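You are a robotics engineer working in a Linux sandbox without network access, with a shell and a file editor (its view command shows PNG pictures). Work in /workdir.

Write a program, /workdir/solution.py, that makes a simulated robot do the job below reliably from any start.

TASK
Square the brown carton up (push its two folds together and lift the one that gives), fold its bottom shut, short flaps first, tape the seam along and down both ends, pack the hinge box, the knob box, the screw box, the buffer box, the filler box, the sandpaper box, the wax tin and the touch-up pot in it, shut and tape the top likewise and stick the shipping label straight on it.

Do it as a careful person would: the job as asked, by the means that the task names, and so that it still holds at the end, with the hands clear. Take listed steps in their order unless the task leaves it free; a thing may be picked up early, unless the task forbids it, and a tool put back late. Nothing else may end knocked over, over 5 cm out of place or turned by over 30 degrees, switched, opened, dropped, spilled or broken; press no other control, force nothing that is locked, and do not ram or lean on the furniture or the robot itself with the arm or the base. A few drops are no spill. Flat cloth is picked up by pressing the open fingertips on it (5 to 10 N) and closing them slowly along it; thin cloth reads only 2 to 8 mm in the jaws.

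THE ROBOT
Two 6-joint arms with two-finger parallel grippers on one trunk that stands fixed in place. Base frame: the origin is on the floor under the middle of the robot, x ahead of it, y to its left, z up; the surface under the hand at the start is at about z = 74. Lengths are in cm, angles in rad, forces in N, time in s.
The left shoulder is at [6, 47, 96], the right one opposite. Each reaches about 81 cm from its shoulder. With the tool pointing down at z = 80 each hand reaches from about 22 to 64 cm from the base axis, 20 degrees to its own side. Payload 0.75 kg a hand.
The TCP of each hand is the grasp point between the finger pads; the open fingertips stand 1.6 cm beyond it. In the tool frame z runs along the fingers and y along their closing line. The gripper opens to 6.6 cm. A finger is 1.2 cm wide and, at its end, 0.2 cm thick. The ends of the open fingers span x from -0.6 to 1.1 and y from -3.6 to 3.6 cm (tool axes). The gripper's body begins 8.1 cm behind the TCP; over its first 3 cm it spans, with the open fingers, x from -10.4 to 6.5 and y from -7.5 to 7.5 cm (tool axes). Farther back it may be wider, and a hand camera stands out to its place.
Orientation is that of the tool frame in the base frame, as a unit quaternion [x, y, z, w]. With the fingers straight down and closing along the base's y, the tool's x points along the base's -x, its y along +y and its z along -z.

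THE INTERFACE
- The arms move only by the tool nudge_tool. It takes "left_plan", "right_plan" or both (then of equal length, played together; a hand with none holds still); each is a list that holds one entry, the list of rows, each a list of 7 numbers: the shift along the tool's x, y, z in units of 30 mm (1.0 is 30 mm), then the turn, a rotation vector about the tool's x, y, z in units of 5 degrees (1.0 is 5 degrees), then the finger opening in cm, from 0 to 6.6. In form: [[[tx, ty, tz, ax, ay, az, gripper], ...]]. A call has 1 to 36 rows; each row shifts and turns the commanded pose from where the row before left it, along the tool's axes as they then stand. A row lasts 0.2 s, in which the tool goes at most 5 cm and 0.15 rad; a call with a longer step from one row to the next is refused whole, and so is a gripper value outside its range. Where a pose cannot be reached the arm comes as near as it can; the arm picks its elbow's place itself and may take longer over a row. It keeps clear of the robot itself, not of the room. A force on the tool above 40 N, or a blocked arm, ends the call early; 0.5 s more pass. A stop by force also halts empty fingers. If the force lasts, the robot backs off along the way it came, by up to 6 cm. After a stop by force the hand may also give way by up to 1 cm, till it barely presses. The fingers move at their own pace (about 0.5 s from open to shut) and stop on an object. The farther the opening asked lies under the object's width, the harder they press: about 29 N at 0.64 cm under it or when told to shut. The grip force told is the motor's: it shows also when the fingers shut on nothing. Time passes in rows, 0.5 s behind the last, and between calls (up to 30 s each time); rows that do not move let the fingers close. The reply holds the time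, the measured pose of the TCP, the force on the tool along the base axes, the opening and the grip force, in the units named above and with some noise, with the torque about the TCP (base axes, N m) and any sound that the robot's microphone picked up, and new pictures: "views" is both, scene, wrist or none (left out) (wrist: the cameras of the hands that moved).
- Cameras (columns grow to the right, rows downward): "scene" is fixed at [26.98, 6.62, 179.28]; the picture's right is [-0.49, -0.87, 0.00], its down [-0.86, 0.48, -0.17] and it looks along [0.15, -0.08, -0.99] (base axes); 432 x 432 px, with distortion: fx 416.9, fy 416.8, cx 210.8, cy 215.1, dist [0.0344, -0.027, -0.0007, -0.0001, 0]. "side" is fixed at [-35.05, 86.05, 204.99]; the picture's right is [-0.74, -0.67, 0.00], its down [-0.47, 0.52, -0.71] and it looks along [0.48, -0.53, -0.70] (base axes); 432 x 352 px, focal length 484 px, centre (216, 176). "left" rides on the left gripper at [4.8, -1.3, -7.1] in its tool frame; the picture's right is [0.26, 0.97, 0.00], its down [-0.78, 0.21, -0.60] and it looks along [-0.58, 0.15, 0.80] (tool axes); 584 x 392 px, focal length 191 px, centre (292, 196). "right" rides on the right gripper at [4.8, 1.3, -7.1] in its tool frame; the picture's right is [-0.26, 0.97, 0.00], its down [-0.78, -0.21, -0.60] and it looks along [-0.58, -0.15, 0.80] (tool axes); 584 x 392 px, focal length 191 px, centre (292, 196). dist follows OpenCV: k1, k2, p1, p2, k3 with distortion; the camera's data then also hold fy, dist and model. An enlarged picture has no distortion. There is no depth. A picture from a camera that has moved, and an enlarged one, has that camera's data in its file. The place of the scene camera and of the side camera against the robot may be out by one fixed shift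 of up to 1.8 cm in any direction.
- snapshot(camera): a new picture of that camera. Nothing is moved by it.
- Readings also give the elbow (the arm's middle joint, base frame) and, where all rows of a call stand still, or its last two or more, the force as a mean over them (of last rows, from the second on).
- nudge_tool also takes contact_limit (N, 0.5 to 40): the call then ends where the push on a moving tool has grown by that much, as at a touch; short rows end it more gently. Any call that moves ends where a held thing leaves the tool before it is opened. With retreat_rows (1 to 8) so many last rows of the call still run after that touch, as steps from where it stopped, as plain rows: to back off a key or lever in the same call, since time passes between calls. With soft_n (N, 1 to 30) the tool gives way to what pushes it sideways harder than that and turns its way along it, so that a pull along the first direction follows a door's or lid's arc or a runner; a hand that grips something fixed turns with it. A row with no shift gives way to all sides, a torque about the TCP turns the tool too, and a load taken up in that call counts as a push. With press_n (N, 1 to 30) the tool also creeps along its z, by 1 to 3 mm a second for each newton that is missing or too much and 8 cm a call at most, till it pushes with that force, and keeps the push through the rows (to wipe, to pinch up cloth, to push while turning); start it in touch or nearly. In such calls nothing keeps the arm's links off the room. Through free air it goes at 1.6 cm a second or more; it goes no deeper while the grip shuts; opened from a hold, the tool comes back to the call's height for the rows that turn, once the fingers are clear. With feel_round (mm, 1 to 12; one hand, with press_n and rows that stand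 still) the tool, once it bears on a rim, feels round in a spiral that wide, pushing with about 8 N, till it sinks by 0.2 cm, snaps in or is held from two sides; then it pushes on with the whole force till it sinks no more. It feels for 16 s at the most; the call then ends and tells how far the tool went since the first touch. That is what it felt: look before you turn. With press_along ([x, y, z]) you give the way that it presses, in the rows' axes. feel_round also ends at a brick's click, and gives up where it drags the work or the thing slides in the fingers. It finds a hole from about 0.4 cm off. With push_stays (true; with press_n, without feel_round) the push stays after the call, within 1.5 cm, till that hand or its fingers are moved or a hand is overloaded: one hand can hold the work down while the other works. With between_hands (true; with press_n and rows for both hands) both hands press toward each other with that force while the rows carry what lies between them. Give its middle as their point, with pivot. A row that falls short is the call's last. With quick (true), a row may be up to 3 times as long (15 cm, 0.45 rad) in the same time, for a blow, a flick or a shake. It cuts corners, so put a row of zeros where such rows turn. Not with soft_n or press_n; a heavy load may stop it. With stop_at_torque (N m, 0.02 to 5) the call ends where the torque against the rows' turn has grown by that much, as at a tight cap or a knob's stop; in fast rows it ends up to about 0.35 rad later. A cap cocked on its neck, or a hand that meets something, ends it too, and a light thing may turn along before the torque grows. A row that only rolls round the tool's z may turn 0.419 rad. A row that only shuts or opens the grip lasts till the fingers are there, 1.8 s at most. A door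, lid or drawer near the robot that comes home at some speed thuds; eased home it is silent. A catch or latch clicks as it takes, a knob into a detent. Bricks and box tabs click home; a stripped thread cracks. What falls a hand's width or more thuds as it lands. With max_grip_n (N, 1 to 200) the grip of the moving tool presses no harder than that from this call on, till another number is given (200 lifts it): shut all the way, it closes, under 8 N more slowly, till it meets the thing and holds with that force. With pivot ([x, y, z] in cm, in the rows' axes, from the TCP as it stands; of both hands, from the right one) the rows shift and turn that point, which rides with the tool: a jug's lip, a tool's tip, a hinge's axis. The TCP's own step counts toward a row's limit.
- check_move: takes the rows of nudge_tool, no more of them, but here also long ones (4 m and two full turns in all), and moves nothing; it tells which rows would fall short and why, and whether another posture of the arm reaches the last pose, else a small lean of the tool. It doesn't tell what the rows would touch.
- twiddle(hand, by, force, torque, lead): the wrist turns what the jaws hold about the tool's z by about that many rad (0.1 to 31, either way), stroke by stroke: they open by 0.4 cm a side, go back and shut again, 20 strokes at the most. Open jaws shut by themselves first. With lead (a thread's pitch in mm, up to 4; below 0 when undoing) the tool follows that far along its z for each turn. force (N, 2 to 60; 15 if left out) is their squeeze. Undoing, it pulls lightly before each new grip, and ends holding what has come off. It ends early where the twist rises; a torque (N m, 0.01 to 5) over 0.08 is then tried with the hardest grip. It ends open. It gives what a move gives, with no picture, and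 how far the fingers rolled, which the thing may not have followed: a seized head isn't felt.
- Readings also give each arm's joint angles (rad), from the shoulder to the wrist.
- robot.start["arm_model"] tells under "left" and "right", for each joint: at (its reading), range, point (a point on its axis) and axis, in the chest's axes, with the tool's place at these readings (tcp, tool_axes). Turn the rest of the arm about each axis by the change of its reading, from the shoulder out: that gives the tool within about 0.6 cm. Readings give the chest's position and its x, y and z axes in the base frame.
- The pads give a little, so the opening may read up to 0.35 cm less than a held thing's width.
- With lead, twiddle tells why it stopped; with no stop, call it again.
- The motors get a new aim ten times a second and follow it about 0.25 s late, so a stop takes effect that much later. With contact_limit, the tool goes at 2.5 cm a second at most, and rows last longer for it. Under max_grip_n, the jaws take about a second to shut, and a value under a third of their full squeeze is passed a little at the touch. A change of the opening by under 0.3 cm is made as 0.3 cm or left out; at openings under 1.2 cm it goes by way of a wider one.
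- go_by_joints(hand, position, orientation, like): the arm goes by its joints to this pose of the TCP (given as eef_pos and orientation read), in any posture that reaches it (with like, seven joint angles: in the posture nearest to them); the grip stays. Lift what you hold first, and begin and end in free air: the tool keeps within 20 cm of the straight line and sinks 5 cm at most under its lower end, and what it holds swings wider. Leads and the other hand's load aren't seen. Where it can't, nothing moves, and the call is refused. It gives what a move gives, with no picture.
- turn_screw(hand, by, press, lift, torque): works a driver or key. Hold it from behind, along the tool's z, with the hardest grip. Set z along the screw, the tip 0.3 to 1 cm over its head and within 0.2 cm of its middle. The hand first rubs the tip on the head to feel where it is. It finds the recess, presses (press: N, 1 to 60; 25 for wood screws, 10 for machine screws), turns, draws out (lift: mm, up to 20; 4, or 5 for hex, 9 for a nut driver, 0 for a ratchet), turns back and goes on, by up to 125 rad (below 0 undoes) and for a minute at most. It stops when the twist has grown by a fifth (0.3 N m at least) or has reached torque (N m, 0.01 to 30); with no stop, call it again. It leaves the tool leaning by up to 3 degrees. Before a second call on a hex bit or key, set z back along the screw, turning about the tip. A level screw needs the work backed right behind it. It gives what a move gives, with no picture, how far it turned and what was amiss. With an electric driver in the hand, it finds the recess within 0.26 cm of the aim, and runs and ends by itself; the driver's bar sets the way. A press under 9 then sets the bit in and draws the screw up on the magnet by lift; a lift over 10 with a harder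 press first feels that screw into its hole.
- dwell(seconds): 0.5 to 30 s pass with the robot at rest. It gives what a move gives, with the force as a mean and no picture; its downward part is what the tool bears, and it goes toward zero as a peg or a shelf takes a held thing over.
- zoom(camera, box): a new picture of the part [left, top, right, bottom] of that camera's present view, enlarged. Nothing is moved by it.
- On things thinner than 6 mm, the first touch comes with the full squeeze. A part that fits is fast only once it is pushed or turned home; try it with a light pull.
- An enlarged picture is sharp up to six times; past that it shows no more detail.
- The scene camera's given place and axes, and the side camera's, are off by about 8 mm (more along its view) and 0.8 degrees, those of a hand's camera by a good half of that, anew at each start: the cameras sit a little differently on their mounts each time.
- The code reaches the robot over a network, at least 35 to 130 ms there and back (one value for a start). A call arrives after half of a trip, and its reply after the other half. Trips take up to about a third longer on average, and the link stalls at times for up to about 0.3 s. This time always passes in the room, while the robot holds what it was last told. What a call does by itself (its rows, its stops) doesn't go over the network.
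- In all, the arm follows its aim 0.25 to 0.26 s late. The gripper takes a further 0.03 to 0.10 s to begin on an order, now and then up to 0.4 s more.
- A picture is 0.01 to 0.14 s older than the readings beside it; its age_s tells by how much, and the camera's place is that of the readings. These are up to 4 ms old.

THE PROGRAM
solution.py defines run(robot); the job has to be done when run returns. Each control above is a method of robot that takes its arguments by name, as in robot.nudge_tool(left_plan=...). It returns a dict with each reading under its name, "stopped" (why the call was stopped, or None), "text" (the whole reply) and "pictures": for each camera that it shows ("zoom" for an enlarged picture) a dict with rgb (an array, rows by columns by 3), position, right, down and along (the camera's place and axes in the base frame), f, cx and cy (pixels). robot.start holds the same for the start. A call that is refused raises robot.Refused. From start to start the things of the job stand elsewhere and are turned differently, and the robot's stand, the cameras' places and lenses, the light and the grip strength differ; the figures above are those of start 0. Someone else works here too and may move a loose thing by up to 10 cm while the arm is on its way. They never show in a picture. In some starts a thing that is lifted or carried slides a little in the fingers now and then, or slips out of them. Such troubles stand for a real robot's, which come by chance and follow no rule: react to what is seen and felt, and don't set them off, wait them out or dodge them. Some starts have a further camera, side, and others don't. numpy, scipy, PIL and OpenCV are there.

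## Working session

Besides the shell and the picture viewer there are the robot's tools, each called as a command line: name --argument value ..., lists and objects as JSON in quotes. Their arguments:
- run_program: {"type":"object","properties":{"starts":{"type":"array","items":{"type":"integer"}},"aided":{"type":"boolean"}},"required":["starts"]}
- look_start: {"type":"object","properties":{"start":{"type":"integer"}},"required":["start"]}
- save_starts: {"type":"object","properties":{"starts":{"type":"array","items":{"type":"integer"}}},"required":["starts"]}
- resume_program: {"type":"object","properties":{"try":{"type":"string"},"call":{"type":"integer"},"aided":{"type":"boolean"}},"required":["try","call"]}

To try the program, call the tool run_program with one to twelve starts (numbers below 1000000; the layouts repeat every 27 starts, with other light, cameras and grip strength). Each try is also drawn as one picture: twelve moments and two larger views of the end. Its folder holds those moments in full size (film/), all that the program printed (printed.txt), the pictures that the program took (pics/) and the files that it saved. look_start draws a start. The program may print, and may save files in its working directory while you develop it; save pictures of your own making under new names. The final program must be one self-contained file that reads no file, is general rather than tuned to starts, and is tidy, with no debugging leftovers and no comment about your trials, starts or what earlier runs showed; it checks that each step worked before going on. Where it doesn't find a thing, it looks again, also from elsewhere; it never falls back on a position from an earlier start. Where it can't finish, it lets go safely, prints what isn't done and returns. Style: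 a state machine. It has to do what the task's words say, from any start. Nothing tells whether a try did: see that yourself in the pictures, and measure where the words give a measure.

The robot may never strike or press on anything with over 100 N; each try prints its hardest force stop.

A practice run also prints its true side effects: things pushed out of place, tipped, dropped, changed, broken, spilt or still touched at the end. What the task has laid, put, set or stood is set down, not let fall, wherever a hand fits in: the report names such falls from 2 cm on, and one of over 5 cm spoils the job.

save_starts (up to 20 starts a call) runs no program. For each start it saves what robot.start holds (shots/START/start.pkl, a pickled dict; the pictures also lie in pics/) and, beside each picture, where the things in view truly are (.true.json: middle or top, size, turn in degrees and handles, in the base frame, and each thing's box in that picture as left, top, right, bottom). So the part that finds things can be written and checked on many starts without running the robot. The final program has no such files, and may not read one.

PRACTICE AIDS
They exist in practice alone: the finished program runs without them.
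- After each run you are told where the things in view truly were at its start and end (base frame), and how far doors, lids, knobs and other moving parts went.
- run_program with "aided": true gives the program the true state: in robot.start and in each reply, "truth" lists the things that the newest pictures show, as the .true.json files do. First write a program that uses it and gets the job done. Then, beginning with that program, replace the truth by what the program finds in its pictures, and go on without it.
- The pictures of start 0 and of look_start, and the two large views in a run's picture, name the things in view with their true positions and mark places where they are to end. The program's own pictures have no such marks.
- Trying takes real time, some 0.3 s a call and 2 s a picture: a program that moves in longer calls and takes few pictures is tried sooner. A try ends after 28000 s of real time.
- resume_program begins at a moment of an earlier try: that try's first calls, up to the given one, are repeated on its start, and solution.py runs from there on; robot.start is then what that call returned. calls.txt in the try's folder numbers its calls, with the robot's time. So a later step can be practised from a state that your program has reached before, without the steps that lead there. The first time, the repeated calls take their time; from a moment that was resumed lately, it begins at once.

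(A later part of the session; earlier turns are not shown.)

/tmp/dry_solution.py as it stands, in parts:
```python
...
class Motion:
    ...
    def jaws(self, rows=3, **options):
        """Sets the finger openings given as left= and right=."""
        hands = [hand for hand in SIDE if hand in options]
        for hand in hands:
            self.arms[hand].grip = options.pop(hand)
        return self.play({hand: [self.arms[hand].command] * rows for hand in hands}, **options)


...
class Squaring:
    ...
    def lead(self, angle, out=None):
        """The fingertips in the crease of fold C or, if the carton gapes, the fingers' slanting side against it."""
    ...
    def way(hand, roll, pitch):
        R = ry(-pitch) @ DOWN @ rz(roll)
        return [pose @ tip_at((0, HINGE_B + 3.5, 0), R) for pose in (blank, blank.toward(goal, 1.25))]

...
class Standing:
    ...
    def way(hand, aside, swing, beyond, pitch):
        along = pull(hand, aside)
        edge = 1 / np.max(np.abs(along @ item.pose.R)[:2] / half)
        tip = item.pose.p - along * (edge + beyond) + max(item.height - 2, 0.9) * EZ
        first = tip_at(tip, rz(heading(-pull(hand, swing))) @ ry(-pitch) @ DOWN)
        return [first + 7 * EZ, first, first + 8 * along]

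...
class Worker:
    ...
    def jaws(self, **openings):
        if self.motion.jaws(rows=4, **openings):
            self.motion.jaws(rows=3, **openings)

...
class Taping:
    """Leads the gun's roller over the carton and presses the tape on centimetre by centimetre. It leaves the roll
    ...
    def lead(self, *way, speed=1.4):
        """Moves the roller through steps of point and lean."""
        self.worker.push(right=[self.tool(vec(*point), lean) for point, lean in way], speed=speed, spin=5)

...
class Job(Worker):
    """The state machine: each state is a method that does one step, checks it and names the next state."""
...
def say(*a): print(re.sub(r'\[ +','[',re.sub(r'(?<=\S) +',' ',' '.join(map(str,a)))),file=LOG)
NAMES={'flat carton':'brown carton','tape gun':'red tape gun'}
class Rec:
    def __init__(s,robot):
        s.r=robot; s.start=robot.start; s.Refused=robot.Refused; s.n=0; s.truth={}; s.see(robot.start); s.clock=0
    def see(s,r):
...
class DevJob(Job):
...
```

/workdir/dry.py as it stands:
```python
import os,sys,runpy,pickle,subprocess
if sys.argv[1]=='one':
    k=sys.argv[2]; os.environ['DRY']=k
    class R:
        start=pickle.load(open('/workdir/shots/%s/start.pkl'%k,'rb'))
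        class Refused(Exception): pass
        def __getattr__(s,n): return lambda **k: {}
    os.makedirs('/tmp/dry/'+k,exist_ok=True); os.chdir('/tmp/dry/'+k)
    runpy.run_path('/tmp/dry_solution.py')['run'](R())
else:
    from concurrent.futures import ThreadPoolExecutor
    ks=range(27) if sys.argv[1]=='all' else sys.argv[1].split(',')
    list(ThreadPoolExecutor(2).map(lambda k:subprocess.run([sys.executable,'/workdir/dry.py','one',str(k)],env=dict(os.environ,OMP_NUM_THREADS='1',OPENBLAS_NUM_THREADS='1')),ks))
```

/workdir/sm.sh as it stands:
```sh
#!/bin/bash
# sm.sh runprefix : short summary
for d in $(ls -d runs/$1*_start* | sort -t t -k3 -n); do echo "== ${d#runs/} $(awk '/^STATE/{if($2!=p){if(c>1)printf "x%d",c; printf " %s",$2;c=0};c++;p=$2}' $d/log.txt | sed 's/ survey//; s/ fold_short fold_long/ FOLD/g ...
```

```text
truly, at the end (base frame, cm): brown carton middle [30.2, -15.5, 87.6], turned -37.0 degrees; hinge box middle [31.1, 32.2, 75.8], turned 166.0 degrees; brown carton inside top [35.5, -8.6, 92.1], turned -37.0 degrees; knob box middle [32.8, 42.3, 76.0], turned -80.0 degrees; screw box middle [46.2, 28.0, 75.4], turned -4.0 degrees; buffer box middle [62.8, 19.3, 75.1], turned 115.0 degrees; filler box middle [64.3, 8.0, 75.1], turned 42.0 degrees; sandpaper box middle [48.6, 42.9, 75.2], turned 95.0 degrees; wax tin middle [55.0, 21.6, 75.3], turned 7.0 degrees; touch-up pot middle [60.3, 36.2, 76.0], turned -81.0 degrees; shipping label middle [65.5, -18.0, 81.5], turned -90.0 degrees; brown carton left bottom flap middle [29.2, -4.1, 91.1], turned to 106.0 degrees (shut 90.0, open 0.0); brown carton front bottom flap middle [32.8, -12.1, 92.7], turned to 90.2 degrees (shut 90.0, open 0.0); brown carton back bottom flap middle [38.7,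 -5.5, 92.7], turned to 90.7 degrees (shut 90.0, open 0.0); red tape gun middle [55.0, -22.8, 98.9], turned 148.0 degrees; brown carton left wall middle [26.0, -1.4, 87.6], turned to 87.6 degrees (shut 90.0, open 0.0)
truly, parts that move: brown carton back bottom flap turns from 90 (shut) to 0 (open) degrees: 0 at the start, -2.5 to 90.7 on the way, 90.7 at the end; brown carton front bottom flap turns from 90 (shut) to 0 (open) degrees: 0 at the start, 0 to 90.2 on the way, 90.2 at the end; brown carton left bottom flap turns from 90 (shut) to 0 (open) degrees: 0 at the start, 0 to 172 on the way, 106 at the end; brown carton right bottom flap turns from 90 (shut) to 0 (open) degrees: -0 at the start, -0 to 172 on the way, 106.2 at the end; brown carton left wall turns from 90 (shut) to 0 (open) degrees: 2 at the start, 2 to 90.7 on the way, 87.6 at the end; brown carton left top flap turns from 90 (shut) to 0 (open) degrees: 0 at the start, 0 to 0 on the way, -0 at the end; brown carton front top flap turns from 90 (shut) to 0 (open) degrees: 0 at the start, 0 to 0 on the way, 0 at the end; brown carton right top flap turns from 90 (shut) to 0 (open) degrees: -0 at the start, -0 to -0 on the way, -0 at the end

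start 300: the program ran to its end; ended at 258 s after 124 calls; force stops 0; side effects: kit carton back bottom is still touched; kit carton front bottom is still touched; kit gun is still touched; picture: runs/097_start300/film.png
truly, at the start (base frame, cm): brown carton middle [36.4, -2.0, 74.2], turned -87.0 degrees; hinge box middle [32.7, 17.6, 75.8], turned -41.0 degrees; brown carton inside top [31.9, -2.3, 82.8], turned -87.0 degrees; knob box middle [35.3, 30.6, 76.0], turned 110.0 degrees; screw box middle [41.1, 19.9, 75.4], turned 84.0 degrees; buffer box middle [48.2, 21.7, 75.1], turned -13.0 degrees; filler box middle [61.9, 7.3, 75.1], turned -67.0 degrees; sandpaper box middle [45.5, 33.6, 75.2], turned 173.0 degrees; wax tin middle [61.7, -6.9, 75.3], turned 124.0 degrees; touch-up pot middle [60.0, 35.7, 76.0], turned -13.0 degrees; shipping label middle [68.3, -30.5, 81.5], turned -102.0 degrees; end rail middle [39.0, 42.5, 84.3], turned -90.0 degrees; middle rail middle [45.5, 42.5, 84.3], turned -90.0 degrees; end rail middle [52.0, 42.5, 84.3], turned -90.0 degrees; brown carton left wall middle [36.2, 1.5, 74.9], turned to 2.0 degrees (shut 90.0, open 0.0); brown carton front bottom flap middle [27.0, -2.6, 74.2], turned to 0.0 degrees (shut 90.0, open 0.0)
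truly, at the end (base frame, cm): brown carton middle [30.5, -14.9, 87.6], turned -38.0 degrees; hinge box middle [56.8, 27.5, 75.8], turned -21.0 degrees; brown carton inside top [35.8, -8.0, 92.1], turned -38.0 degrees; knob box middle [35.3, 30.6, 76.0], turned 110.0 degrees; screw box middle [41.1, 19.9, 75.4], turned 84.0 degrees; buffer box middle [48.2, 21.7, 75.1], turned -13.0 degrees; filler box middle [61.9, 7.3, 75.1], turned -67.0 degrees; sandpaper box middle [45.5, 33.6, 75.2], turned 173.0 degrees; wax tin middle [61.7, -6.9, 75.3], turned 124.0 degrees; touch-up pot middle [60.0, 35.7, 76.0], turned -13.0 degrees; shipping label middle [68.3, -30.5, 81.5], turned -102.0 degrees; brown carton left bottom flap middle [29.7, -3.4, 91.2], turned to 104.4 degrees (shut 90.0, open 0.0); brown carton front bottom flap middle [33.1, -11.5, 92.7], turned to 90.2 degrees (shut 90.0, open 0.0); brown carton back bottom flap middle [39.1, -5.0, 92.7], turned to 90.6 degrees (shut 90.0, open 0.0); red tape gun middle [53.4, -21.9, 100.5], turned 154.0 degrees; brown carton left wall middle [26.5, -0.7, 87.6], turned to 87.6 degrees (shut 90.0, open 0.0)
truly, parts that move: brown carton left wall turns from 90 (shut) to 0 (open) degrees: 2 at the start, 2 to 91.7 on the way, 87.6 at the end; brown carton front bottom flap turns from 90 (shut) to 0 (open) degrees: 0 at the start, -1.4 to 90.6 on the way, 90.2 at the end; brown carton back bottom flap turns from 90 (shut) to 0 (open) degrees: 0 at the start, -2.5 to 90.6 on the way, 90.6 at the end; brown carton back wall turns from 90 (shut) to 0 (open) degrees: 178 at the start, 45 to 178 on the way, 92 at the end; brown carton right bottom flap turns from 90 (shut) to 0 (open) degrees: -0 at the start, -0 to 172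 on the way, 104.4 at the end; brown carton right wall turns from 90 (shut) to 0 (open) degrees: 2 at the start, 2 to 135 on the way, 88 at the end; brown carton right top flap turns from 90 (shut) to 0 (open) degrees: -0 at the start, -0 to -0 on the way, -0 at the end; brown carton back top flap turns from 90 (shut) to 0 (open) degrees: 0 at the start, 0 to 0 on the way, 0 at the end

start 298: the program ran to its end; ended at 253 s after 115 calls; force stops 0; side effects: kit carton back bottom is still touched; kit carton front bottom is still touched; kit gun is still touched; picture: runs/097_start298/film.png
truly, at the start (base frame, cm): brown carton middle [41.0, -3.5, 74.2], turned -90.0 degrees; hinge box middle [53.2, 28.5, 75.8], turned -135.0 degrees; brown carton inside top [36.5, -3.5, 82.8], turned -90.0 degrees; knob box middle [30.6, 30.6, 76.0], turned 10.0 degrees; screw box middle [56.7, 14.4, 75.4], turned 150.0 degrees; buffer box middle [44.0, 25.9, 75.1], turned 17.0 degrees; filler box middle [35.1, 19.7, 75.1], turned 167.0 degrees; sandpaper box middle [65.5, 31.8, 75.2], turned 60.0 degrees; wax tin middle [64.8, 9.2, 75.3], turned -169.0 degrees; touch-up pot middle [44.4, 33.7, 76.0], turned 79.0 degrees; shipping label middle [65.5, -28.0, 81.5], turned -90.0 degrees; brown carton front bottom flap middle [31.6, -3.5, 74.2], turned to 0.0 degrees (shut 90.0, open 0.0); brown carton left bottom flap middle [32.0, 0.0, 74.9], turned to 0.0 degrees (shut 90.0, open 0.0); brown carton left wall middle [41.0, 0.0, 74.9], turned to 2.0 degrees (shut 90.0, open 0.0); end rail middle [39.0, 42.5, 84.3], turned -90.0 degrees; brown carton back bottom flap middle [31.6, -20.5, 75.2], turned to 0.0 degrees (shut 90.0, open 0.0)
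truly, at the end (base frame, cm): brown carton middle [29.6, -15.9, 87.6], turned -39.0 degrees; hinge box middle [53.2, 28.5, 75.8], turned -135.0 degrees; brown carton inside top [35.0, -9.1, 92.1], turned -39.0 degrees; knob box middle [30.6, 30.6, 76.0], turned 10.0 degrees; screw box middle [56.7, 14.4, 75.4], turned 150.0 degrees; buffer box middle [44.0, 25.9, 75.1], turned 17.0 degrees; filler box middle [35.1, 19.7, 75.1], turned 167.0 degrees; sandpaper box middle [65.5, 31.8, 75.2], turned 60.0 degrees; wax tin middle [64.8, 9.2, 75.3], turned -169.0 degrees; touch-up pot middle [44.4, 33.7, 76.0], turned 79.0 degrees; shipping label middle [65.5, -28.0, 81.5], turned -90.0 degrees; brown carton left bottom flap middle [28.9, -4.3, 91.2], turned to 104.7 degrees (shut 90.0, open 0.0); brown carton front bottom flap middle [32.3, -12.5, 92.7], turned to 89.9 degrees (shut 90.0, open 0.0); brown carton back bottom flap middle [38.1, -6.0, 92.7], turned to 90.7 degrees (shut 90.0, open 0.0); red tape gun middle [52.0, -23.0, 101.2], turned 147.0 degrees; brown carton left wall middle [25.7, -1.6, 87.6], turned to 88.2 degrees (shut 90.0, open 0.0)
truly, parts that move: brown carton front bottom flap turns from 90 (shut) to 0 (open) degrees: 0 at the start, -1.4 to 89.9 on the way, 89.9 at the end; brown carton left bottom flap turns from 90 (shut) to 0 (open) degrees: 0 at the start, 0 to 172 on the way, 104.7 at the end; brown carton left wall turns from 90 (shut) to 0 (open) degrees: 2 at the start, 2 to 90.8 on the way, 88.2 at the end; brown carton back bottom flap turns from 90 (shut) to 0 (open) degrees: 0 at the start, -2.5 to 90.7 on the way, 90.7 at the end; brown carton back wall turns from 90 (shut) to 0 (open) degrees: 178 at the start, 45 to 178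 on the way, 91.4 at the end; brown carton right top flap turns from 90 (shut) to 0 (open) degrees: -0 at the start, -0 to -0 on the way, -0 at the end; brown carton back top flap turns from 90 (shut) to 0 (open) degrees: 0 at the start, 0 to 0 on the way, 0 at the end; brown carton front top flap turns from 90 (shut) to 0 (open) degrees: 0 at the start, 0 to 0.1 on the way, 0.1 at the end

start 307: the program ran to its end; ended at 317 s after 150 calls; force stops 0; side effects: kit carton back bottom is still touched; kit carton front bottom is still touched; kit gun is still touched; picture: runs/097_start307/film.png
truly, at the start (base frame, cm): hinge box middle [29.5, 26.0, 75.8], turned -100.0 degrees; brown carton inside top [36.5, -8.5, 82.8], turned -90.0 degrees; knob box middle [52.4, 16.8, 76.0], turned 166.0 degrees; screw box middle [64.5, 10.2, 75.4], turned 28.0 degrees; buffer box middle [41.7, 11.1, 75.1], turned 179.0 degrees; filler box middle [58.2, -5.4, 75.1], turned -78.0 degrees; sandpaper box middle [49.1, 25.8, 75.2], turned 78.0 degrees; wax tin middle [60.9, -14.8, 75.3], turned 74.0 degrees; touch-up pot middle [61.9, 24.5, 76.0], turned -57.0 degrees; shipping label middle [65.5, -33.0, 81.5], turned -90.0 degrees; plain stile middle [31.5, 67.5, 76.0], turned -90.0 degrees; drilled stile middle [38.0, 67.5, 76.0], turned -90.0 degrees; brown carton back bottom flap middle [31.6, -25.5, 75.2], turned to 0.0 degrees (shut 90.0, open 0.0); brown carton front bottom flap middle [31.6, -8.5, 74.2], turned to 0.0 degrees (shut 90.0, open 0.0); brown carton left bottom flap middle [32.0, -5.0, 74.9], turned to 0.0 degrees (shut 90.0, open 0.0); brown carton back wall middle [41.0, -25.5, 75.2], turned to 178.0 degrees (shut 90.0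, open 0.0)
truly, at the end (base frame, cm): brown carton middle [30.4, -15.9, 87.6], turned -36.0 degrees; hinge box middle [63.2, 43.5, 75.8], turned 177.0 degrees; brown carton inside top [35.6, -9.0, 92.1], turned -36.0 degrees; knob box middle [52.4, 16.8, 76.0], turned 166.0 degrees; screw box middle [64.5, 10.2, 75.4], turned 28.0 degrees; buffer box middle [39.2, 24.1, 75.1], turned 144.0 degrees; filler box middle [58.2, -5.4, 75.1], turned -78.0 degrees; sandpaper box middle [49.1, 25.8, 75.2], turned 78.0 degrees; wax tin middle [60.9, -14.8, 75.3], turned 74.0 degrees; touch-up pot middle [61.9, 24.5, 76.0], turned -57.0 degrees; shipping label middle [65.5, -33.0, 81.5], turned -90.0 degrees; brown carton left bottom flap middle [29.2, -4.4, 91.2], turned to 104.7 degrees (shut 90.0, open 0.0); brown carton back bottom flap middle [38.5, -5.7, 92.6], turned to 90.8 degrees (shut 90.0, open 0.0); brown carton front bottom flap middle [33.0, -12.5, 92.7], turned to 90.4 degrees (shut 90.0, open 0.0); red tape gun middle [50.3, -20.0, 103.8], turned -31.0 degrees; brown carton left wall middle [26.0, -1.8, 87.6], turned to 88.4 degrees (shut 90.0, open 0.0)
truly, parts that move: brown carton back bottom flap turns from 90 (shut) to 0 (open) degrees: 0 at the start, -2.5 to 90.8 on the way, 90.8 at the end; brown carton front bottom flap turns from 90 (shut) to 0 (open) degrees: 0 at the start, -1.4 to 90.4 on the way, 90.4 at the end; brown carton left bottom flap turns from 90 (shut) to 0 (open) degrees: 0 at the start, 0 to 172 on the way, 104.7 at the end; brown carton back wall turns from 90 (shut) to 0 (open) degrees: 178 at the start, 45 to 178 on the way, 91.2 at the end; brown carton left wall turns from 90 (shut) to 0 (open) degrees: 2 at the start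, 2 to 92.7 on the way, 88.4 at the end; brown carton right top flap turns from 90 (shut) to 0 (open) degrees: -0 at the start, -0 to -0 on the way, -0 at the end; brown carton back top flap turns from 90 (shut) to 0 (open) degrees: 0 at the start, 0 to 0 on the way, 0 at the end; brown carton front top flap turns from 90 (shut) to 0 (open) degrees: 0 at the start, 0 to 0 on the way, 0 at the end

start 317: the program ran to its end; ended at 465 s after 226 calls; force stops 0; side effects: kit carton back bottom is still touched; kit carton front bottom is still touched; kit gun is still touched; picture: runs/097_start317/film.png
truly, at the start (base frame, cm): brown carton middle [50.9, -4.2, 74.2], turned -92.0 degrees; hinge box middle [36.2, 17.1, 75.8], turned -97.0 degrees; brown carton inside top [46.4, -4.0, 82.8], turned -92.0 degrees; knob box middle [29.5, 28.4, 76.0], turned 119.0 degrees; screw box middle [45.9, 24.8, 75.4], turned -104.0 degrees; buffer box middle [29.4, 2.6, 75.1], turned -45.0 degrees; filler box middle [45.3, 12.4, 75.1], turned 8.0 degrees; sandpaper box middle [53.2, 28.4, 75.2], turned -94.0 degrees; wax tin middle [63.0, 23.6, 75.3], turned -58.0 degrees; touch-up pot middle [55.3, 17.7, 76.0], turned 18.0 degrees; shipping label middle [72.2, -26.4, 81.5], turned -120.0 degrees; brown carton front bottom flap middle [41.5, -3.9, 74.2], turned to 0.0 degrees (shut 90.0, open 0.0); brown carton left bottom flap middle [42.0, -0.4, 74.9], turned to 0.0 degrees (shut 90.0, open 0.0); brown carton back bottom flap middle [40.9, -20.8, 75.2], turned to 0.0 degrees (shut 90.0, open 0.0); brown carton left wall middle [51.0, -0.7, 74.9], turned to 2.0 degrees (shut 90.0, open 0.0); brown carton back wall middle [50.3, -21.2, 75.2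], turned to 178.0 degrees (shut 90.0, open 0.0)
truly, at the end (base frame, cm): brown carton middle [29.6, -15.6, 87.6], turned -38.0 degrees; hinge box middle [61.4, 14.9, 75.8], turned 0.0 degrees; brown carton inside top [34.9, -8.7, 92.1], turned -38.0 degrees; knob box middle [29.5, 28.4, 76.0], turned 119.0 degrees; screw box middle [46.5, 32.9, 75.4], turned -50.0 degrees; buffer box middle [61.4, 43.3, 75.1], turned 176.0 degrees; filler box middle [37.7, 31.3, 75.1], turned -27.0 degrees; sandpaper box middle [53.2, 28.4, 75.2], turned -94.0 degrees; wax tin middle [63.0, 23.6, 75.3], turned -58.0 degrees; touch-up pot middle [61.9, 36.1, 76.0], turned -8.0 degrees; shipping label middle [72.2, -26.4, 81.5], turned -120.0 degrees; brown carton left bottom flap middle [28.8, -4.1, 91.2], turned to 104.7 degrees (shut 90.0, open 0.0); brown carton front bottom flap middle [32.3, -12.1, 92.7], turned to 89.7 degrees (shut 90.0, open 0.0); brown carton back bottom flap middle [38.1, -5.7, 92.7], turned to 90.6 degrees (shut 90.0, open 0.0); red tape gun middle [53.8, -23.7, 99.0], turned 145.0 degrees; brown carton left wall middle [25.6, -1.4, 87.6], turned to 87.6 degrees (shut 90.0, open 0.0)
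truly, parts that move: brown carton front bottom flap turns from 90 (shut) to 0 (open) degrees: 0 at the start, 0 to 89.7 on the way, 89.7 at the end; brown carton left bottom flap turns from 90 (shut) to 0 (open) degrees: 0 at the start, 0 to 172 on the way, 104.7 at the end; brown carton back bottom flap turns from 90 (shut) to 0 (open) degrees: 0 at the start, -2.5 to 90.6 on the way, 90.6 at the end; brown carton left wall turns from 90 (shut) to 0 (open) degrees: 2 at the start, 2 to 105.4 on the way, 87.6 at the end; brown carton back wall turns from 90 (shut) to 0 (open) degrees: 178 at the start, 45 to 178 on the way, 92.1 at the end; brown carton right wall turns from 90 (shut) to 0 (open) degrees: 2 at the start, 2 to 135 on the way, 87.9 at the end; brown carton back top flap turns from 90 (shut) to 0 (open) degrees: 0 at the start, 0 to 0.1 on the way, 0.1 at the end; brown carton right bottom flap turns from 90 (shut) to 0 (open) degrees: -0 at the start, -0 to 172 on the way, 104.7 at the end

start 318: the program ran to its end; ended at 311 s after 146 calls; force stops 0; side effects: kit carton back bottom is still touched; kit carton front bottom is still touched; kit gun is still touched; picture: runs/097_start318/film.png
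truly, at the start (base frame, cm): brown carton middle [41.0, -8.5, 74.2], turned -90.0 degrees; hinge box middle [32.5, 10.2, 75.8], turned -20.0 degrees; brown carton inside top [36.5, -8.5, 82.8], turned -90.0 degrees; knob box middle [32.7, 18.0, 76.0], turned -180.0 degrees; screw box middle [64.3, 13.1, 75.4], turned 2.0 degrees; buffer box middle [38.2, 25.1, 75.1], turned 165.0 degrees; filler box middle [59.7, 3.6, 75.1], turned 169.0 degrees; sandpaper box middle [51.8, 21.1, 75.2], turned -95.0 degrees; wax tin middle [63.8, -9.7, 75.3], turned 73.0 degrees; touch-up pot middle [64.2, 27.2, 76.0], turned 144.0 degrees; shipping label middle [65.5, -33.0, 81.5], turned -90.0 degrees; brown carton back wall middle [41.0, -25.5, 75.2], turned to 178.0 degrees (shut 90.0, open 0.0); brown carton back bottom flap middle [31.6, -25.5, 75.2], turned to 0.0 degrees (shut 90.0, open 0.0); brown carton right wall middle [41.0, -29.0, 74.5], turned to 2.0 degrees (shut 90.0, open 0.0); brown carton right bottom flap middle [32.0, -29.0, 74.5], turned to -0.0 degrees (shut 90.0, open 0.0); brown carton front bottom flap middle [31.6, -8.5, 74.2], turned to 0.0 degrees (shut 90.0, open 0.0)
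truly, at the end (base frame, cm): brown carton middle [30.2, -15.7, 87.6], turned -38.0 degrees; hinge box middle [43.9, 19.3, 75.8], turned 144.0 degrees; brown carton inside top [35.5, -8.8, 92.1], turned -38.0 degrees; knob box middle [61.7, 43.5, 76.0], turned 86.0 degrees; screw box middle [64.3, 13.1, 75.4], turned 2.0 degrees; buffer box middle [38.2, 25.1, 75.1], turned 165.0 degrees; filler box middle [59.7, 3.6, 75.1], turned 169.0 degrees; sandpaper box middle [51.8, 21.1, 75.2], turned -95.0 degrees; wax tin middle [63.8, -9.7, 75.3], turned 73.0 degrees; touch-up pot middle [64.2, 27.2, 76.0], turned 144.0 degrees; shipping label middle [65.5, -33.0, 81.5], turned -90.0 degrees; brown carton left bottom flap middle [29.3, -4.2, 91.2], turned to 105.4 degrees (shut 90.0, open 0.0); brown carton front bottom flap middle [32.8, -12.2, 92.7], turned to 90.2 degrees (shut 90.0, open 0.0); brown carton back bottom flap middle [38.7, -5.8, 92.7], turned to 90.7 degrees (shut 90.0, open 0.0); red tape gun middle [52.9, -21.7, 100.3], turned 155.0 degrees; brown carton left wall middle [26.1, -1.5, 87.6], turned to 87.6 degrees (shut 90.0, open 0.0)
truly, parts that move: brown carton back wall turns from 90 (shut) to 0 (open) degrees: 178 at the start, 45 to 178 on the way, 92.3 at the end; brown carton back bottom flap turns from 90 (shut) to 0 (open) degrees: 0 at the start, -2.5 to 90.7 on the way, 90.7 at the end; brown carton right wall turns from 90 (shut) to 0 (open) degrees: 2 at the start, 2 to 135 on the way, 87.7 at the end; brown carton right bottom flap turns from 90 (shut) to 0 (open) degrees: -0 at the start, -0 to 172 on the way, 105.5 at the end; brown carton front bottom flap turns from 90 (shut) to 0 (open) degrees: 0 at the start, -0.7 to 90.3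 on the way, 90.2 at the end; brown carton left bottom flap turns from 90 (shut) to 0 (open) degrees: 0 at the start, 0 to 172 on the way, 105.4 at the end; brown carton right top flap turns from 90 (shut) to 0 (open) degrees: -0 at the start, -0 to -0 on the way, -0 at the end; brown carton back top flap turns from 90 (shut) to 0 (open) degrees: 0 at the start, 0 to 0 on the way, 0 at the end
```

```bash
cd /workdir; cat /tmp/dry_all.txt; grep -h "^EXP [0-9]" runs/097_start*/log.txt | awk '{k=$3" tap"$4" cm"$6; v=($10=="True"?sprintf("%.0f",$9):"X"sprintf("%.0f",$9)); s[k]=s[k]" "v"("$2")"} END{for(k in s)print k":"s[k]}' | sort; grep -h "^EXP pulled" runs/097_start*/log.txt | sort | uniq -c; ./sm.sh 097 | grep -v "^==" | head -20
```

```text
approach:1627 right slack: 6 15
approach:1627 right/shipping label: 22
approach:1627 right/tape gun: 16 26
drag:1983 left/buffer box: 7
drag:1983 left/filler box: 26
drag:1983 left/screw box: 15
drag:1985 left/buffer box: 7
drag:1985 left/filler box: 26
drag:1985 left/screw box: 15
fetch_gun:2251 right/tape gun: 8 11 16 25 26
pick:2014 left/knob box: 19
pick:2014 left/sandpaper box: 8
stand:2190 left/robot's stand: 2 3 4 5 8 9 12 17 18 19 22 23 24 25
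take_label:2429 right/carton: 11 16 26
take_label:2431 right/shipping label: 11
take_label:2433 right/shipping label: 0 1 2 3 4 5 6 7 8 9 10 13 14 15 17 18 21 22 23 24
turn_over:2332 right slack: 6 15
FAIL tape 114 ValueError('True is not in list') Traceback (most recent call last):
FAIL tape 123 ValueError('True is not in list') Traceback (most recent call last):
FAIL tape 141 ValueError('True is not in list') Traceback (most recent call last):
FAIL tape 184 ValueError('True is not in list') Traceback (most recent call last):
FAIL tape 149 ValueError('True is not in list') Traceback (most recent call last):
  NOTE 128 fetch_gun:2258 row 16 (right hand): the held thing left the tool; the commanded pose is now the measured one
TROUBLE fetch_gun 128 row 16 (right hand): the held thing left the tool; the commanded pose is now the measured one [2258, 1622]
FAIL tape 161 ValueError('True is not in list') Traceback (most recent call last):
FAIL tape 134 ValueError('True is not in list') Traceback (most recent call last):
FAIL tape 133 ValueError('True is not in list') Traceback (most recent call last):
FAIL tape 225 ValueError('True is not in list') Traceback (most recent call last):
FAIL tape 145 ValueError('True is not in list') Traceback (most recent call last):
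FAIL tape 126 ValueError('True is not in list') Traceback (most recent call last):
FAIL tape 113 ValueError('True is not in list') Traceback (most recent call last):
```

```bash
cd /tmp/dry && for k in 11 16 26 22 6 15 8; do grep -E "WARN (take_label|approach|turn_over|pick)" $k/log.txt | sed "s/^/$k /" | cut -c1-150; grep "PLAN plan_label" $k/log.txt | sed "s/^/$k /"; done; cd /workdir; grep -n "def label_way" -A42 src/d_plan.py
```

```text
11   WARN take_label:2429 right/carton 0.3 at 2/3
11   WARN take_label:2431 right/shipping label 0.2 at 5/6
11   PLAN plan_label -0.14 (70, 27, -1) 0.3s
16   WARN approach:1627 right/tape gun 0.1 at 2/3
16   WARN take_label:2429 right/carton 0.2 at 2/3
16   PLAN plan_label -0.81 (20, 27, -1) 0.4s
26   WARN approach:1627 right/tape gun 0.1 at 2/3
26   WARN take_label:2429 right/carton 0.2 at 2/3
26   PLAN plan_label -0.81 (20, 27, -1) 0.3s
22   WARN approach:1627 right/shipping label 0.3 at 1/3
22   WARN take_label:2433 right/shipping label 0.2 at 0/3
22   PLAN plan_label 1.75 (20, 15, -1) 0.3s
6   WARN approach:1627 right slack 0 at 2/3 q=[12. 70. 49. 80. 107. -31.]
6   WARN turn_over:2332 right slack 2 at 0/3 q=[13. 68. 52. 80. 106. -32.]
6   WARN take_label:2433 right/shipping label 0.2 at 0/3
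6   PLAN plan_label 1.76 (10, 15, -1) 0.4s
15   WARN approach:1627 right slack 0 at 2/3 q=[12. 70. 49. 80. 107. -31.]
15   WARN turn_over:2332 right slack 2 at 0/3 q=[13. 68. 52. 80. 106. -32.]
15   WARN take_label:2433 right/shipping label 0.2 at 0/3
15   PLAN plan_label 1.76 (10, 15, -1) 0.3s
8   WARN pick:2014 left/sandpaper box -0.0 at 4/6
8   WARN take_label:2433 right/shipping label 0.2 at 0/3
8   PLAN plan_label 1.88 (10, 15, -1) 0.4s
557:def label_way(sheet, swing, pitch):
558-    """Clear of the label's edge, pinching it, and lifting it off."""
559-    pinch, back = label_tool(sheet, swing, pitch), sheet.R @ rz(swing) @ -EX
560-    return [pinch + (3.5 + abs(swing) / 28) * back, pinch, pinch + back + 5 * EZ, pinch + 4 * back + 12 * EZ]
561-
562-
563-def label_place(top, facing):
564-    return top @ Pose((3.8, 0, 0.3), rz(90 * facing))
565-
566-
567-def plan_label(label, top, obstacles, carton):
568-    """The merit, the swing and pitch at which the right hand takes the label, and the way it faces on the carton."""
569-    sheet = label + FEEDER_HIGH * EZ
570-
571-    def merit(swing, pitch, facing):
572-        laying = [label_tool(label_place(top, facing), swing, *step) for step in (LABEL_OVER, *LABEL_WAY[::4], *LABEL_OFF)]
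573-        return min(rate(RIGHT, label_way(sheet, swing, pitch), 2.5, obstacles + carton, 1, 1.0),
574-                   rate(RIGHT, laying, 0, obstacles, 1)) - abs(swing) / 80 - abs(pitch - 15) / 50
575-
576-    return best_of(product(range(-50, 71, 10), (15, 21, 27), (-1, 1)), merit)
577-
578-
579-def plan_pinning(sheet, obstacles):
580-    """The merit and the pose in which the left fingertips hold down the far half of the label."""
581-    under = Block("carton", sheet + -6.8 * EZ, (LONG, 2 * WIDE, 5))
582-
583-    def pose(along, swing, pitch, roll):
584-        point = sheet @ vec(along, 0, -0.3)
585-        return tip_at(point, rz(heading(point - shoulder(LEFT)) + swing) @ ry(-pitch) @ DOWN @ rz(roll))
586-
587-    def merit(along, swing, pitch, roll):
588-        way = [pose(along, swing, pitch, roll) + up * EZ for up in (5, 0)]
589-        return rate(LEFT, way, 0, [*obstacles, under], enough=2.5) + rate(LEFT, way, 0, obstacles, enough=3.5) - pitch / 100
590-
591-    value, option = best_of(product((2.5, 3.6), range(-70, 51, 20), (15, 25, 35, 45), (0, -35, 35, -70, 70)), merit)
592-    return value, pose(*option)
```

```bash
cd /workdir && cat > x3.py <<'E'
TRUE_ROLLER=True
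CUT=1800
PATIENCE=6
STARTS=[332,335,338,339,340,346,348,350,327,330,331,343]
VARIANTS=[(-20,0),(-3,0),(-31,0),(-20,1)]
_tape=Job.tape
def tape(self):
    global NEAR_END
    self.npass=getattr(self,'npass',-1)+1
    idx=STARTS.index(self.number) if self.number in STARTS else 2
    self.variant=VARIANTS[(idx+self.npass)%4]
    NEAR_END=NEAR_END._replace(leans=(self.variant[0],)*2)
    return _tape(self)
DevJob.tape=tape
_press2=Taping.press
def press2(s,st,cm):
    if st is not NEAR_END or getattr(s,'stair',0): return _press2(s,st,cm)
    s.stair=1; j=s.worker; lean,tap=j.variant; lead=s.lead
    def fast(*way,speed=1.4):
        if len(way)==3:
            lead((way[0][0]+1.9*st.normal,lean),(way[0][0]+1.9*st.normal,lean),speed=2); lead(way[2],speed=5.5)
        else: lead(*way,speed=speed)
    if tap: s.lead=fast
    s.deeper=.3
    for G in (15,17,19,21,23,26,200):
        lead((st.first+.8*st.normal,lean))
        j.motion.jaws(rows=5,right=0,max_grip_n=G); free=s.arm.torque@s.top.R[:,0]
        got=_press2(s,st,cm)
        if got: break
    say('EXP',j.npass,lean,tap,'G',G,j.motion.reply.get('right_gripper_force'),got,'T %.2f -> %.2f'%(free,s.arm.torque@s.top.R[:,0]))
    j.motion.jaws(rows=5,right=0,max_grip_n=200)
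    s.deeper=0; s.lead=lead; s.silent=0 if got else 3
    return got
Taping.press=press2
E
cat src/[a-e]_*.py src/dev.py x0.py x3.py > /tmp/dry_solution.py; time python3 dry.py 6; grep -E "^EXP|FAIL|^END|TROUBLE|WARN.*(lay|press|tape|fast)" /tmp/dry/6/log.txt | cut -c1-200; ./mk.sh x.py x3.py
```

```text
EXP 0 -31 0 G 15 0.1 True T 0.01 -> 0.01
EXP 1 -20 1 G 15 0.1 True T 0.01 -> 0.01
END done 371 t 805 []
real	0m23.942s
user	0m23.569s
sys	0m0.094s
```

run_program --starts '[332,335,338,339,340,346,348,350,327,330,331,343]' --aided true

```text
start 332: the program ran to its end; ended at 604 s after 288 calls; force stops 0; side effects: none; picture: runs/098_start332/film.png
truly, at the start (base frame, cm): brown carton middle [44.8, -1.9, 74.2], turned -85.0 degrees; hinge box middle [32.7, 13.5, 75.8], turned -7.0 degrees; brown carton inside top [40.3, -2.3, 82.8], turned -85.0 degrees; knob box middle [31.6, 23.3, 76.0], turned -139.0 degrees; screw box middle [47.7, 19.2, 75.4], turned -98.0 degrees; buffer box middle [41.1, 22.5, 75.1], turned 90.0 degrees; filler box middle [61.3, 35.6, 75.1], turned -143.0 degrees; sandpaper box middle [62.2, 8.1, 75.2], turned -87.0 degrees; wax tin middle [58.6, 25.3, 75.3], turned -154.0 degrees; touch-up pot middle [49.1, 28.5, 76.0], turned 159.0 degrees; shipping label middle [66.2, -26.2, 81.5], turned -94.0 degrees; end rail middle [39.0, 42.5, 84.3], turned -90.0 degrees; middle rail middle [45.5, 42.5, 84.3], turned -90.0 degrees; end rail middle [52.0, 42.5, 84.3], turned -90.0 degrees; pin hinge middle [30.5, 39.7, 76.0], turned -90.0 degrees; brown carton front bottom flap middle [35.4, -2.8, 74.2], turned to 0.0 degrees (shut 90.0, open 0.0)
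truly, at the end (base frame, cm): brown carton middle [47.5, 12.8, 74.2], turned -117.0 degrees; hinge box middle [27.8, 30.6, 75.8], turned -66.0 degrees; brown carton inside top [43.5, 14.8, 82.8], turned -117.0 degrees; knob box middle [35.0, 32.0, 76.0], turned 154.0 degrees; screw box middle [62.2, 44.7, 75.4], turned -32.0 degrees; buffer box middle [58.7, 24.0, 75.1], turned 156.0 degrees; filler box middle [61.3, 35.6, 75.1], turned -143.0 degrees; sandpaper box middle [47.0, 29.4, 75.2], turned 149.0 degrees; wax tin middle [59.9, 28.2, 75.3], turned -147.0 degrees; touch-up pot middle [42.2, 33.7, 76.8], turned -123.0 degrees; shipping label middle [66.2, -26.2, 81.5], turned -94.0 degrees; end rail middle [39.0, 42.5, 84.3], turned -90.0 degrees; middle rail middle [45.5, 42.5, 84.3], turned -90.0 degrees; pin hinge middle [30.5, 39.7, 76.0], turned -90.0 degrees; pin hinge middle [30.5, 47.3, 76.0], turned -90.0 degrees; end rail middle [52.0, 42.5, 84.3], turned -90.0 degrees
truly, parts that move: brown carton front bottom flap turns from 90 (shut) to 0 (open) degrees: 0 at the start, 0 to 1.1 on the way, 0 at the end; brown carton back bottom flap turns from 90 (shut) to 0 (open) degrees: 0 at the start, 0 to 0.1 on the way, 0.1 at the end; brown carton right bottom flap turns from 90 (shut) to 0 (open) degrees: -0 at the start, -0 to 0.9 on the way, 0.3 at the end; brown carton left bottom flap turns from 90 (shut) to 0 (open) degrees: 0 at the start, 0 to 0.5 on the way, 0.3 at the end; brown carton back wall turns from 90 (shut) to 0 (open) degrees: 178 at the start, 86.7 to 178 on the way, 151.2 at the end; brown carton right wall turns from 90 (shut) to 0 (open) degrees: 2 at the start, 2 to 93.3 on the way, 28.8 at the end; brown carton back top flap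 turns from 90 (shut) to 0 (open) degrees: 0 at the start, 0 to 0.2 on the way, 0.2 at the end; brown carton left wall turns from 90 (shut) to 0 (open) degrees: 2 at the start, 2 to 93.3 on the way, 28.8 at the end

start 335: the program ran to its end; ended at 1523 s after 818 calls; force stops 5, the hardest at 44 N; side effects: none; picture: runs/098_start335/film.png
truly, at the start (base frame, cm): brown carton middle [42.6, 4.7, 74.2], turned -88.0 degrees; hinge box middle [26.6, 24.3, 75.8], turned -88.0 degrees; brown carton inside top [38.2, 4.5, 82.8], turned -88.0 degrees; knob box middle [33.9, 36.0, 76.0], turned 8.0 degrees; screw box middle [62.1, 8.3, 75.4], turned -28.0 degrees; buffer box middle [55.3, 30.8, 75.1], turned 7.0 degrees; filler box middle [62.3, 19.4, 75.1], turned 105.0 degrees; sandpaper box middle [44.9, 36.7, 75.2], turned 89.0 degrees; wax tin middle [36.8, 26.5, 75.3], turned -178.0 degrees; touch-up pot middle [48.7, 23.1, 76.0], turned -41.0 degrees; shipping label middle [63.1, -15.3, 81.5], turned -116.0 degrees; brown carton back bottom flap middle [33.9, -12.6, 75.2], turned to 0.0 degrees (shut 90.0, open 0.0); brown carton back wall middle [43.2, -12.3, 75.2], turned to 178.0 degrees (shut 90.0, open 0.0); brown carton right bottom flap middle [34.4, -16.1, 74.5], turned to -0.0 degrees (shut 90.0, open 0.0); brown carton front bottom flap middle [33.3, 4.4, 74.2], turned to 0.0 degrees (shut 90.0, open 0.0); brown carton right wall middle [43.4, -15.8, 74.5], turned to 2.0 degrees (shut 90.0, open 0.0)
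truly, at the end (base frame, cm): brown carton middle [44.7, 0.8, 79.2], turned -29.0 degrees; hinge box middle [42.4, -3.3, 76.3], turned 146.0 degrees; brown carton inside top [40.4, -6.8, 74.8], turned -29.0 degrees; knob box middle [39.7, -10.9, 76.3], turned -119.0 degrees; screw box middle [36.4, -9.1, 81.0], turned 152.0 degrees; buffer box middle [34.7, 0.5, 75.8], turned 151.0 degrees; filler box middle [31.9, -6.3, 75.8], turned -28.0 degrees; sandpaper box middle [49.4, -6.7, 76.0], turned -31.0 degrees; wax tin middle [46.2, -14.2, 76.0], turned 135.0 degrees; touch-up pot middle [42.2, -3.8, 80.1], turned -99.0 degrees; shipping label middle [63.1, -15.3, 81.5], turned -116.0 degrees; end rail middle [39.0, 52.5, 84.3], turned -90.0 degrees; brown carton back top flap middle [38.4, -10.7, 84.3], turned to 89.7 degrees (shut 90.0, open 0.0); middle rail middle [45.5, 52.5, 84.3], turned -90.0 degrees; brown carton back wall middle [36.3, -14.5, 79.2], turned to 90.7 degrees (shut 90.0, open 0.0); pin hinge middle [30.5, 49.7, 76.0], turned -90.0 degrees
truly, parts that move: brown carton back bottom flap turns from 90 (shut) to 0 (open) degrees: 0 at the start, -2.5 to 90.8 on the way, 90 at the end; brown carton back wall turns from 90 (shut) to 0 (open) degrees: 178 at the start, 45 to 178 on the way, 90.7 at the end; brown carton right bottom flap turns from 90 (shut) to 0 (open) degrees: -0 at the start, -0 to 172 on the way, 89.7 at the end; brown carton front bottom flap turns from 90 (shut) to 0 (open) degrees: 0 at the start, -1.4 to 90.7 on the way, 90 at the end; brown carton right wall turns from 90 (shut) to 0 (open) degrees: 2 at the start, 2 to 135 on the way, 89.3 at the end; brown carton left bottom flap turns from 90 (shut) to 0 (open) degrees: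 0 at the start, 0 to 172 on the way, 89.7 at the end; brown carton left top flap turns from 90 (shut) to 0 (open) degrees: 0 at the start, -0.5 to 143.8 on the way, 109.9 at the end; brown carton right top flap turns from 90 (shut) to 0 (open) degrees: -0 at the start, -0 to 139.6 on the way, 93.3 at the end

start 338: the program ran to its end; ended at 1135 s after 610 calls; force stops 0; side effects: none; picture: runs/098_start338/film.png
truly, at the start (base frame, cm): brown carton middle [41.0, -13.5, 74.2], turned -90.0 degrees; hinge box middle [31.5, 6.5, 75.8], turned -87.0 degrees; brown carton inside top [36.5, -13.5, 82.8], turned -90.0 degrees; knob box middle [39.8, 7.9, 76.0], turned 156.0 degrees; screw box middle [58.5, -0.8, 75.4], turned 75.0 degrees; buffer box middle [40.1, 22.2, 75.1], turned 123.0 degrees; filler box middle [63.8, -12.4, 75.1], turned -19.0 degrees; sandpaper box middle [49.2, 22.1, 75.2], turned -77.0 degrees; wax tin middle [52.4, 7.7, 75.3], turned 145.0 degrees; touch-up pot middle [60.7, 23.5, 76.0], turned -142.0 degrees; shipping label middle [65.5, -38.0, 81.5], turned -90.0 degrees; end rail middle [39.0, 32.5, 84.3], turned -90.0 degrees; middle rail middle [45.5, 32.5, 84.3], turned -90.0 degrees; end rail middle [52.0, 32.5, 84.3], turned -90.0 degrees; pin hinge middle [30.5, 29.7, 76.0], turned -90.0 degrees; brown carton back wall middle [41.0, -30.5, 75.2], turned to 178.0 degrees (shut 90.0, open 0.0)
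truly, at the end (base frame, cm): brown carton middle [41.8, -1.7, 79.2], turned -36.0 degrees; hinge box middle [39.2, -5.4, 76.5], turned 134.0 degrees; brown carton inside top [36.8, -8.7, 74.8], turned -36.0 degrees; knob box middle [34.4, -11.4, 76.3], turned -36.0 degrees; buffer box middle [31.7, -1.2, 75.8], turned 144.0 degrees; filler box middle [28.4, -6.9, 75.8], turned 143.0 degrees; wax tin middle [42.0, -16.5, 76.0], turned 176.0 degrees; touch-up pot middle [38.9, -5.5, 80.3], turned -169.0 degrees; shipping label middle [39.0, -5.8, 84.6], turned -124.0 degrees; end rail middle [39.0, 32.5, 84.3], turned -90.0 degrees; middle rail middle [45.5, 32.5, 84.3], turned -90.0 degrees; brown carton back top flap middle [34.3, -12.4, 84.3], turned to 90.0 degrees (shut 90.0, open 0.0); pin hinge middle [30.5, 29.7, 76.0], turned -90.0 degrees; pin hinge middle [30.5, 37.3, 76.0], turned -90.0 degrees; end rail middle [52.0, 32.5, 84.3], turned -90.0 degrees; hinge block middle [30.5, 33.5, 75.0], turned -90.0 degrees
truly, parts that move: brown carton back wall turns from 90 (shut) to 0 (open) degrees: 178 at the start, 45 to 178 on the way, 90.6 at the end; brown carton left bottom flap turns from 90 (shut) to 0 (open) degrees: 0 at the start, 0 to 172 on the way, 89.7 at the end; brown carton front bottom flap turns from 90 (shut) to 0 (open) degrees: 0 at the start, -0.3 to 90.6 on the way, 90 at the end; brown carton back bottom flap turns from 90 (shut) to 0 (open) degrees: 0 at the start, -2.5 to 90.7 on the way, 90.2 at the end; brown carton back top flap turns from 90 (shut) to 0 (open) degrees: 0 at the start, 0 to 90.3 on the way, 90 at the end; brown carton left wall turns from 90 (shut) to 0 (open) degrees: 2 at the start, 2 to 94.3 on the way, 89.4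 at the end; brown carton left top flap turns from 90 (shut) to 0 (open) degrees: 0 at the start, -0.8 to 143.9 on the way, 90 at the end; brown carton front top flap turns from 90 (shut) to 0 (open) degrees: 0 at the start, -0.5 to 90.3 on the way, 90.3 at the end

start 339: the program ran to its end; ended at 1140 s after 638 calls; force stops 0; side effects: none; picture: runs/098_start339/film.png
truly, at the start (base frame, cm): brown carton middle [46.0, 1.5, 74.2], turned -90.0 degrees; hinge box middle [32.9, 19.0, 75.8], turned 73.0 degrees; brown carton inside top [41.5, 1.5, 82.8], turned -90.0 degrees; knob box middle [32.4, 32.3, 76.0], turned 118.0 degrees; screw box middle [66.3, 12.0, 75.4], turned 46.0 degrees; buffer box middle [46.3, 35.9, 75.1], turned 18.0 degrees; filler box middle [53.5, 21.5, 75.1], turned -87.0 degrees; sandpaper box middle [54.4, 37.0, 75.2], turned 88.0 degrees; wax tin middle [44.5, 26.7, 75.3], turned -158.0 degrees; touch-up pot middle [65.8, 36.7, 76.0], turned 157.0 degrees; shipping label middle [70.5, -23.0, 81.5], turned -90.0 degrees; brown carton front bottom flap middle [36.6, 1.5, 74.2], turned to 0.0 degrees (shut 90.0, open 0.0); brown carton left bottom flap middle [37.0, 5.0, 74.9], turned to 0.0 degrees (shut 90.0, open 0.0); end rail middle [44.0, 47.5, 84.3], turned -90.0 degrees; brown carton left wall middle [46.0, 5.0, 74.9], turned to 2.0 degrees (shut 90.0, open 0.0); brown carton back bottom flap middle [36.6, -15.5, 75.2], turned to 0.0 degrees (shut 90.0, open 0.0)
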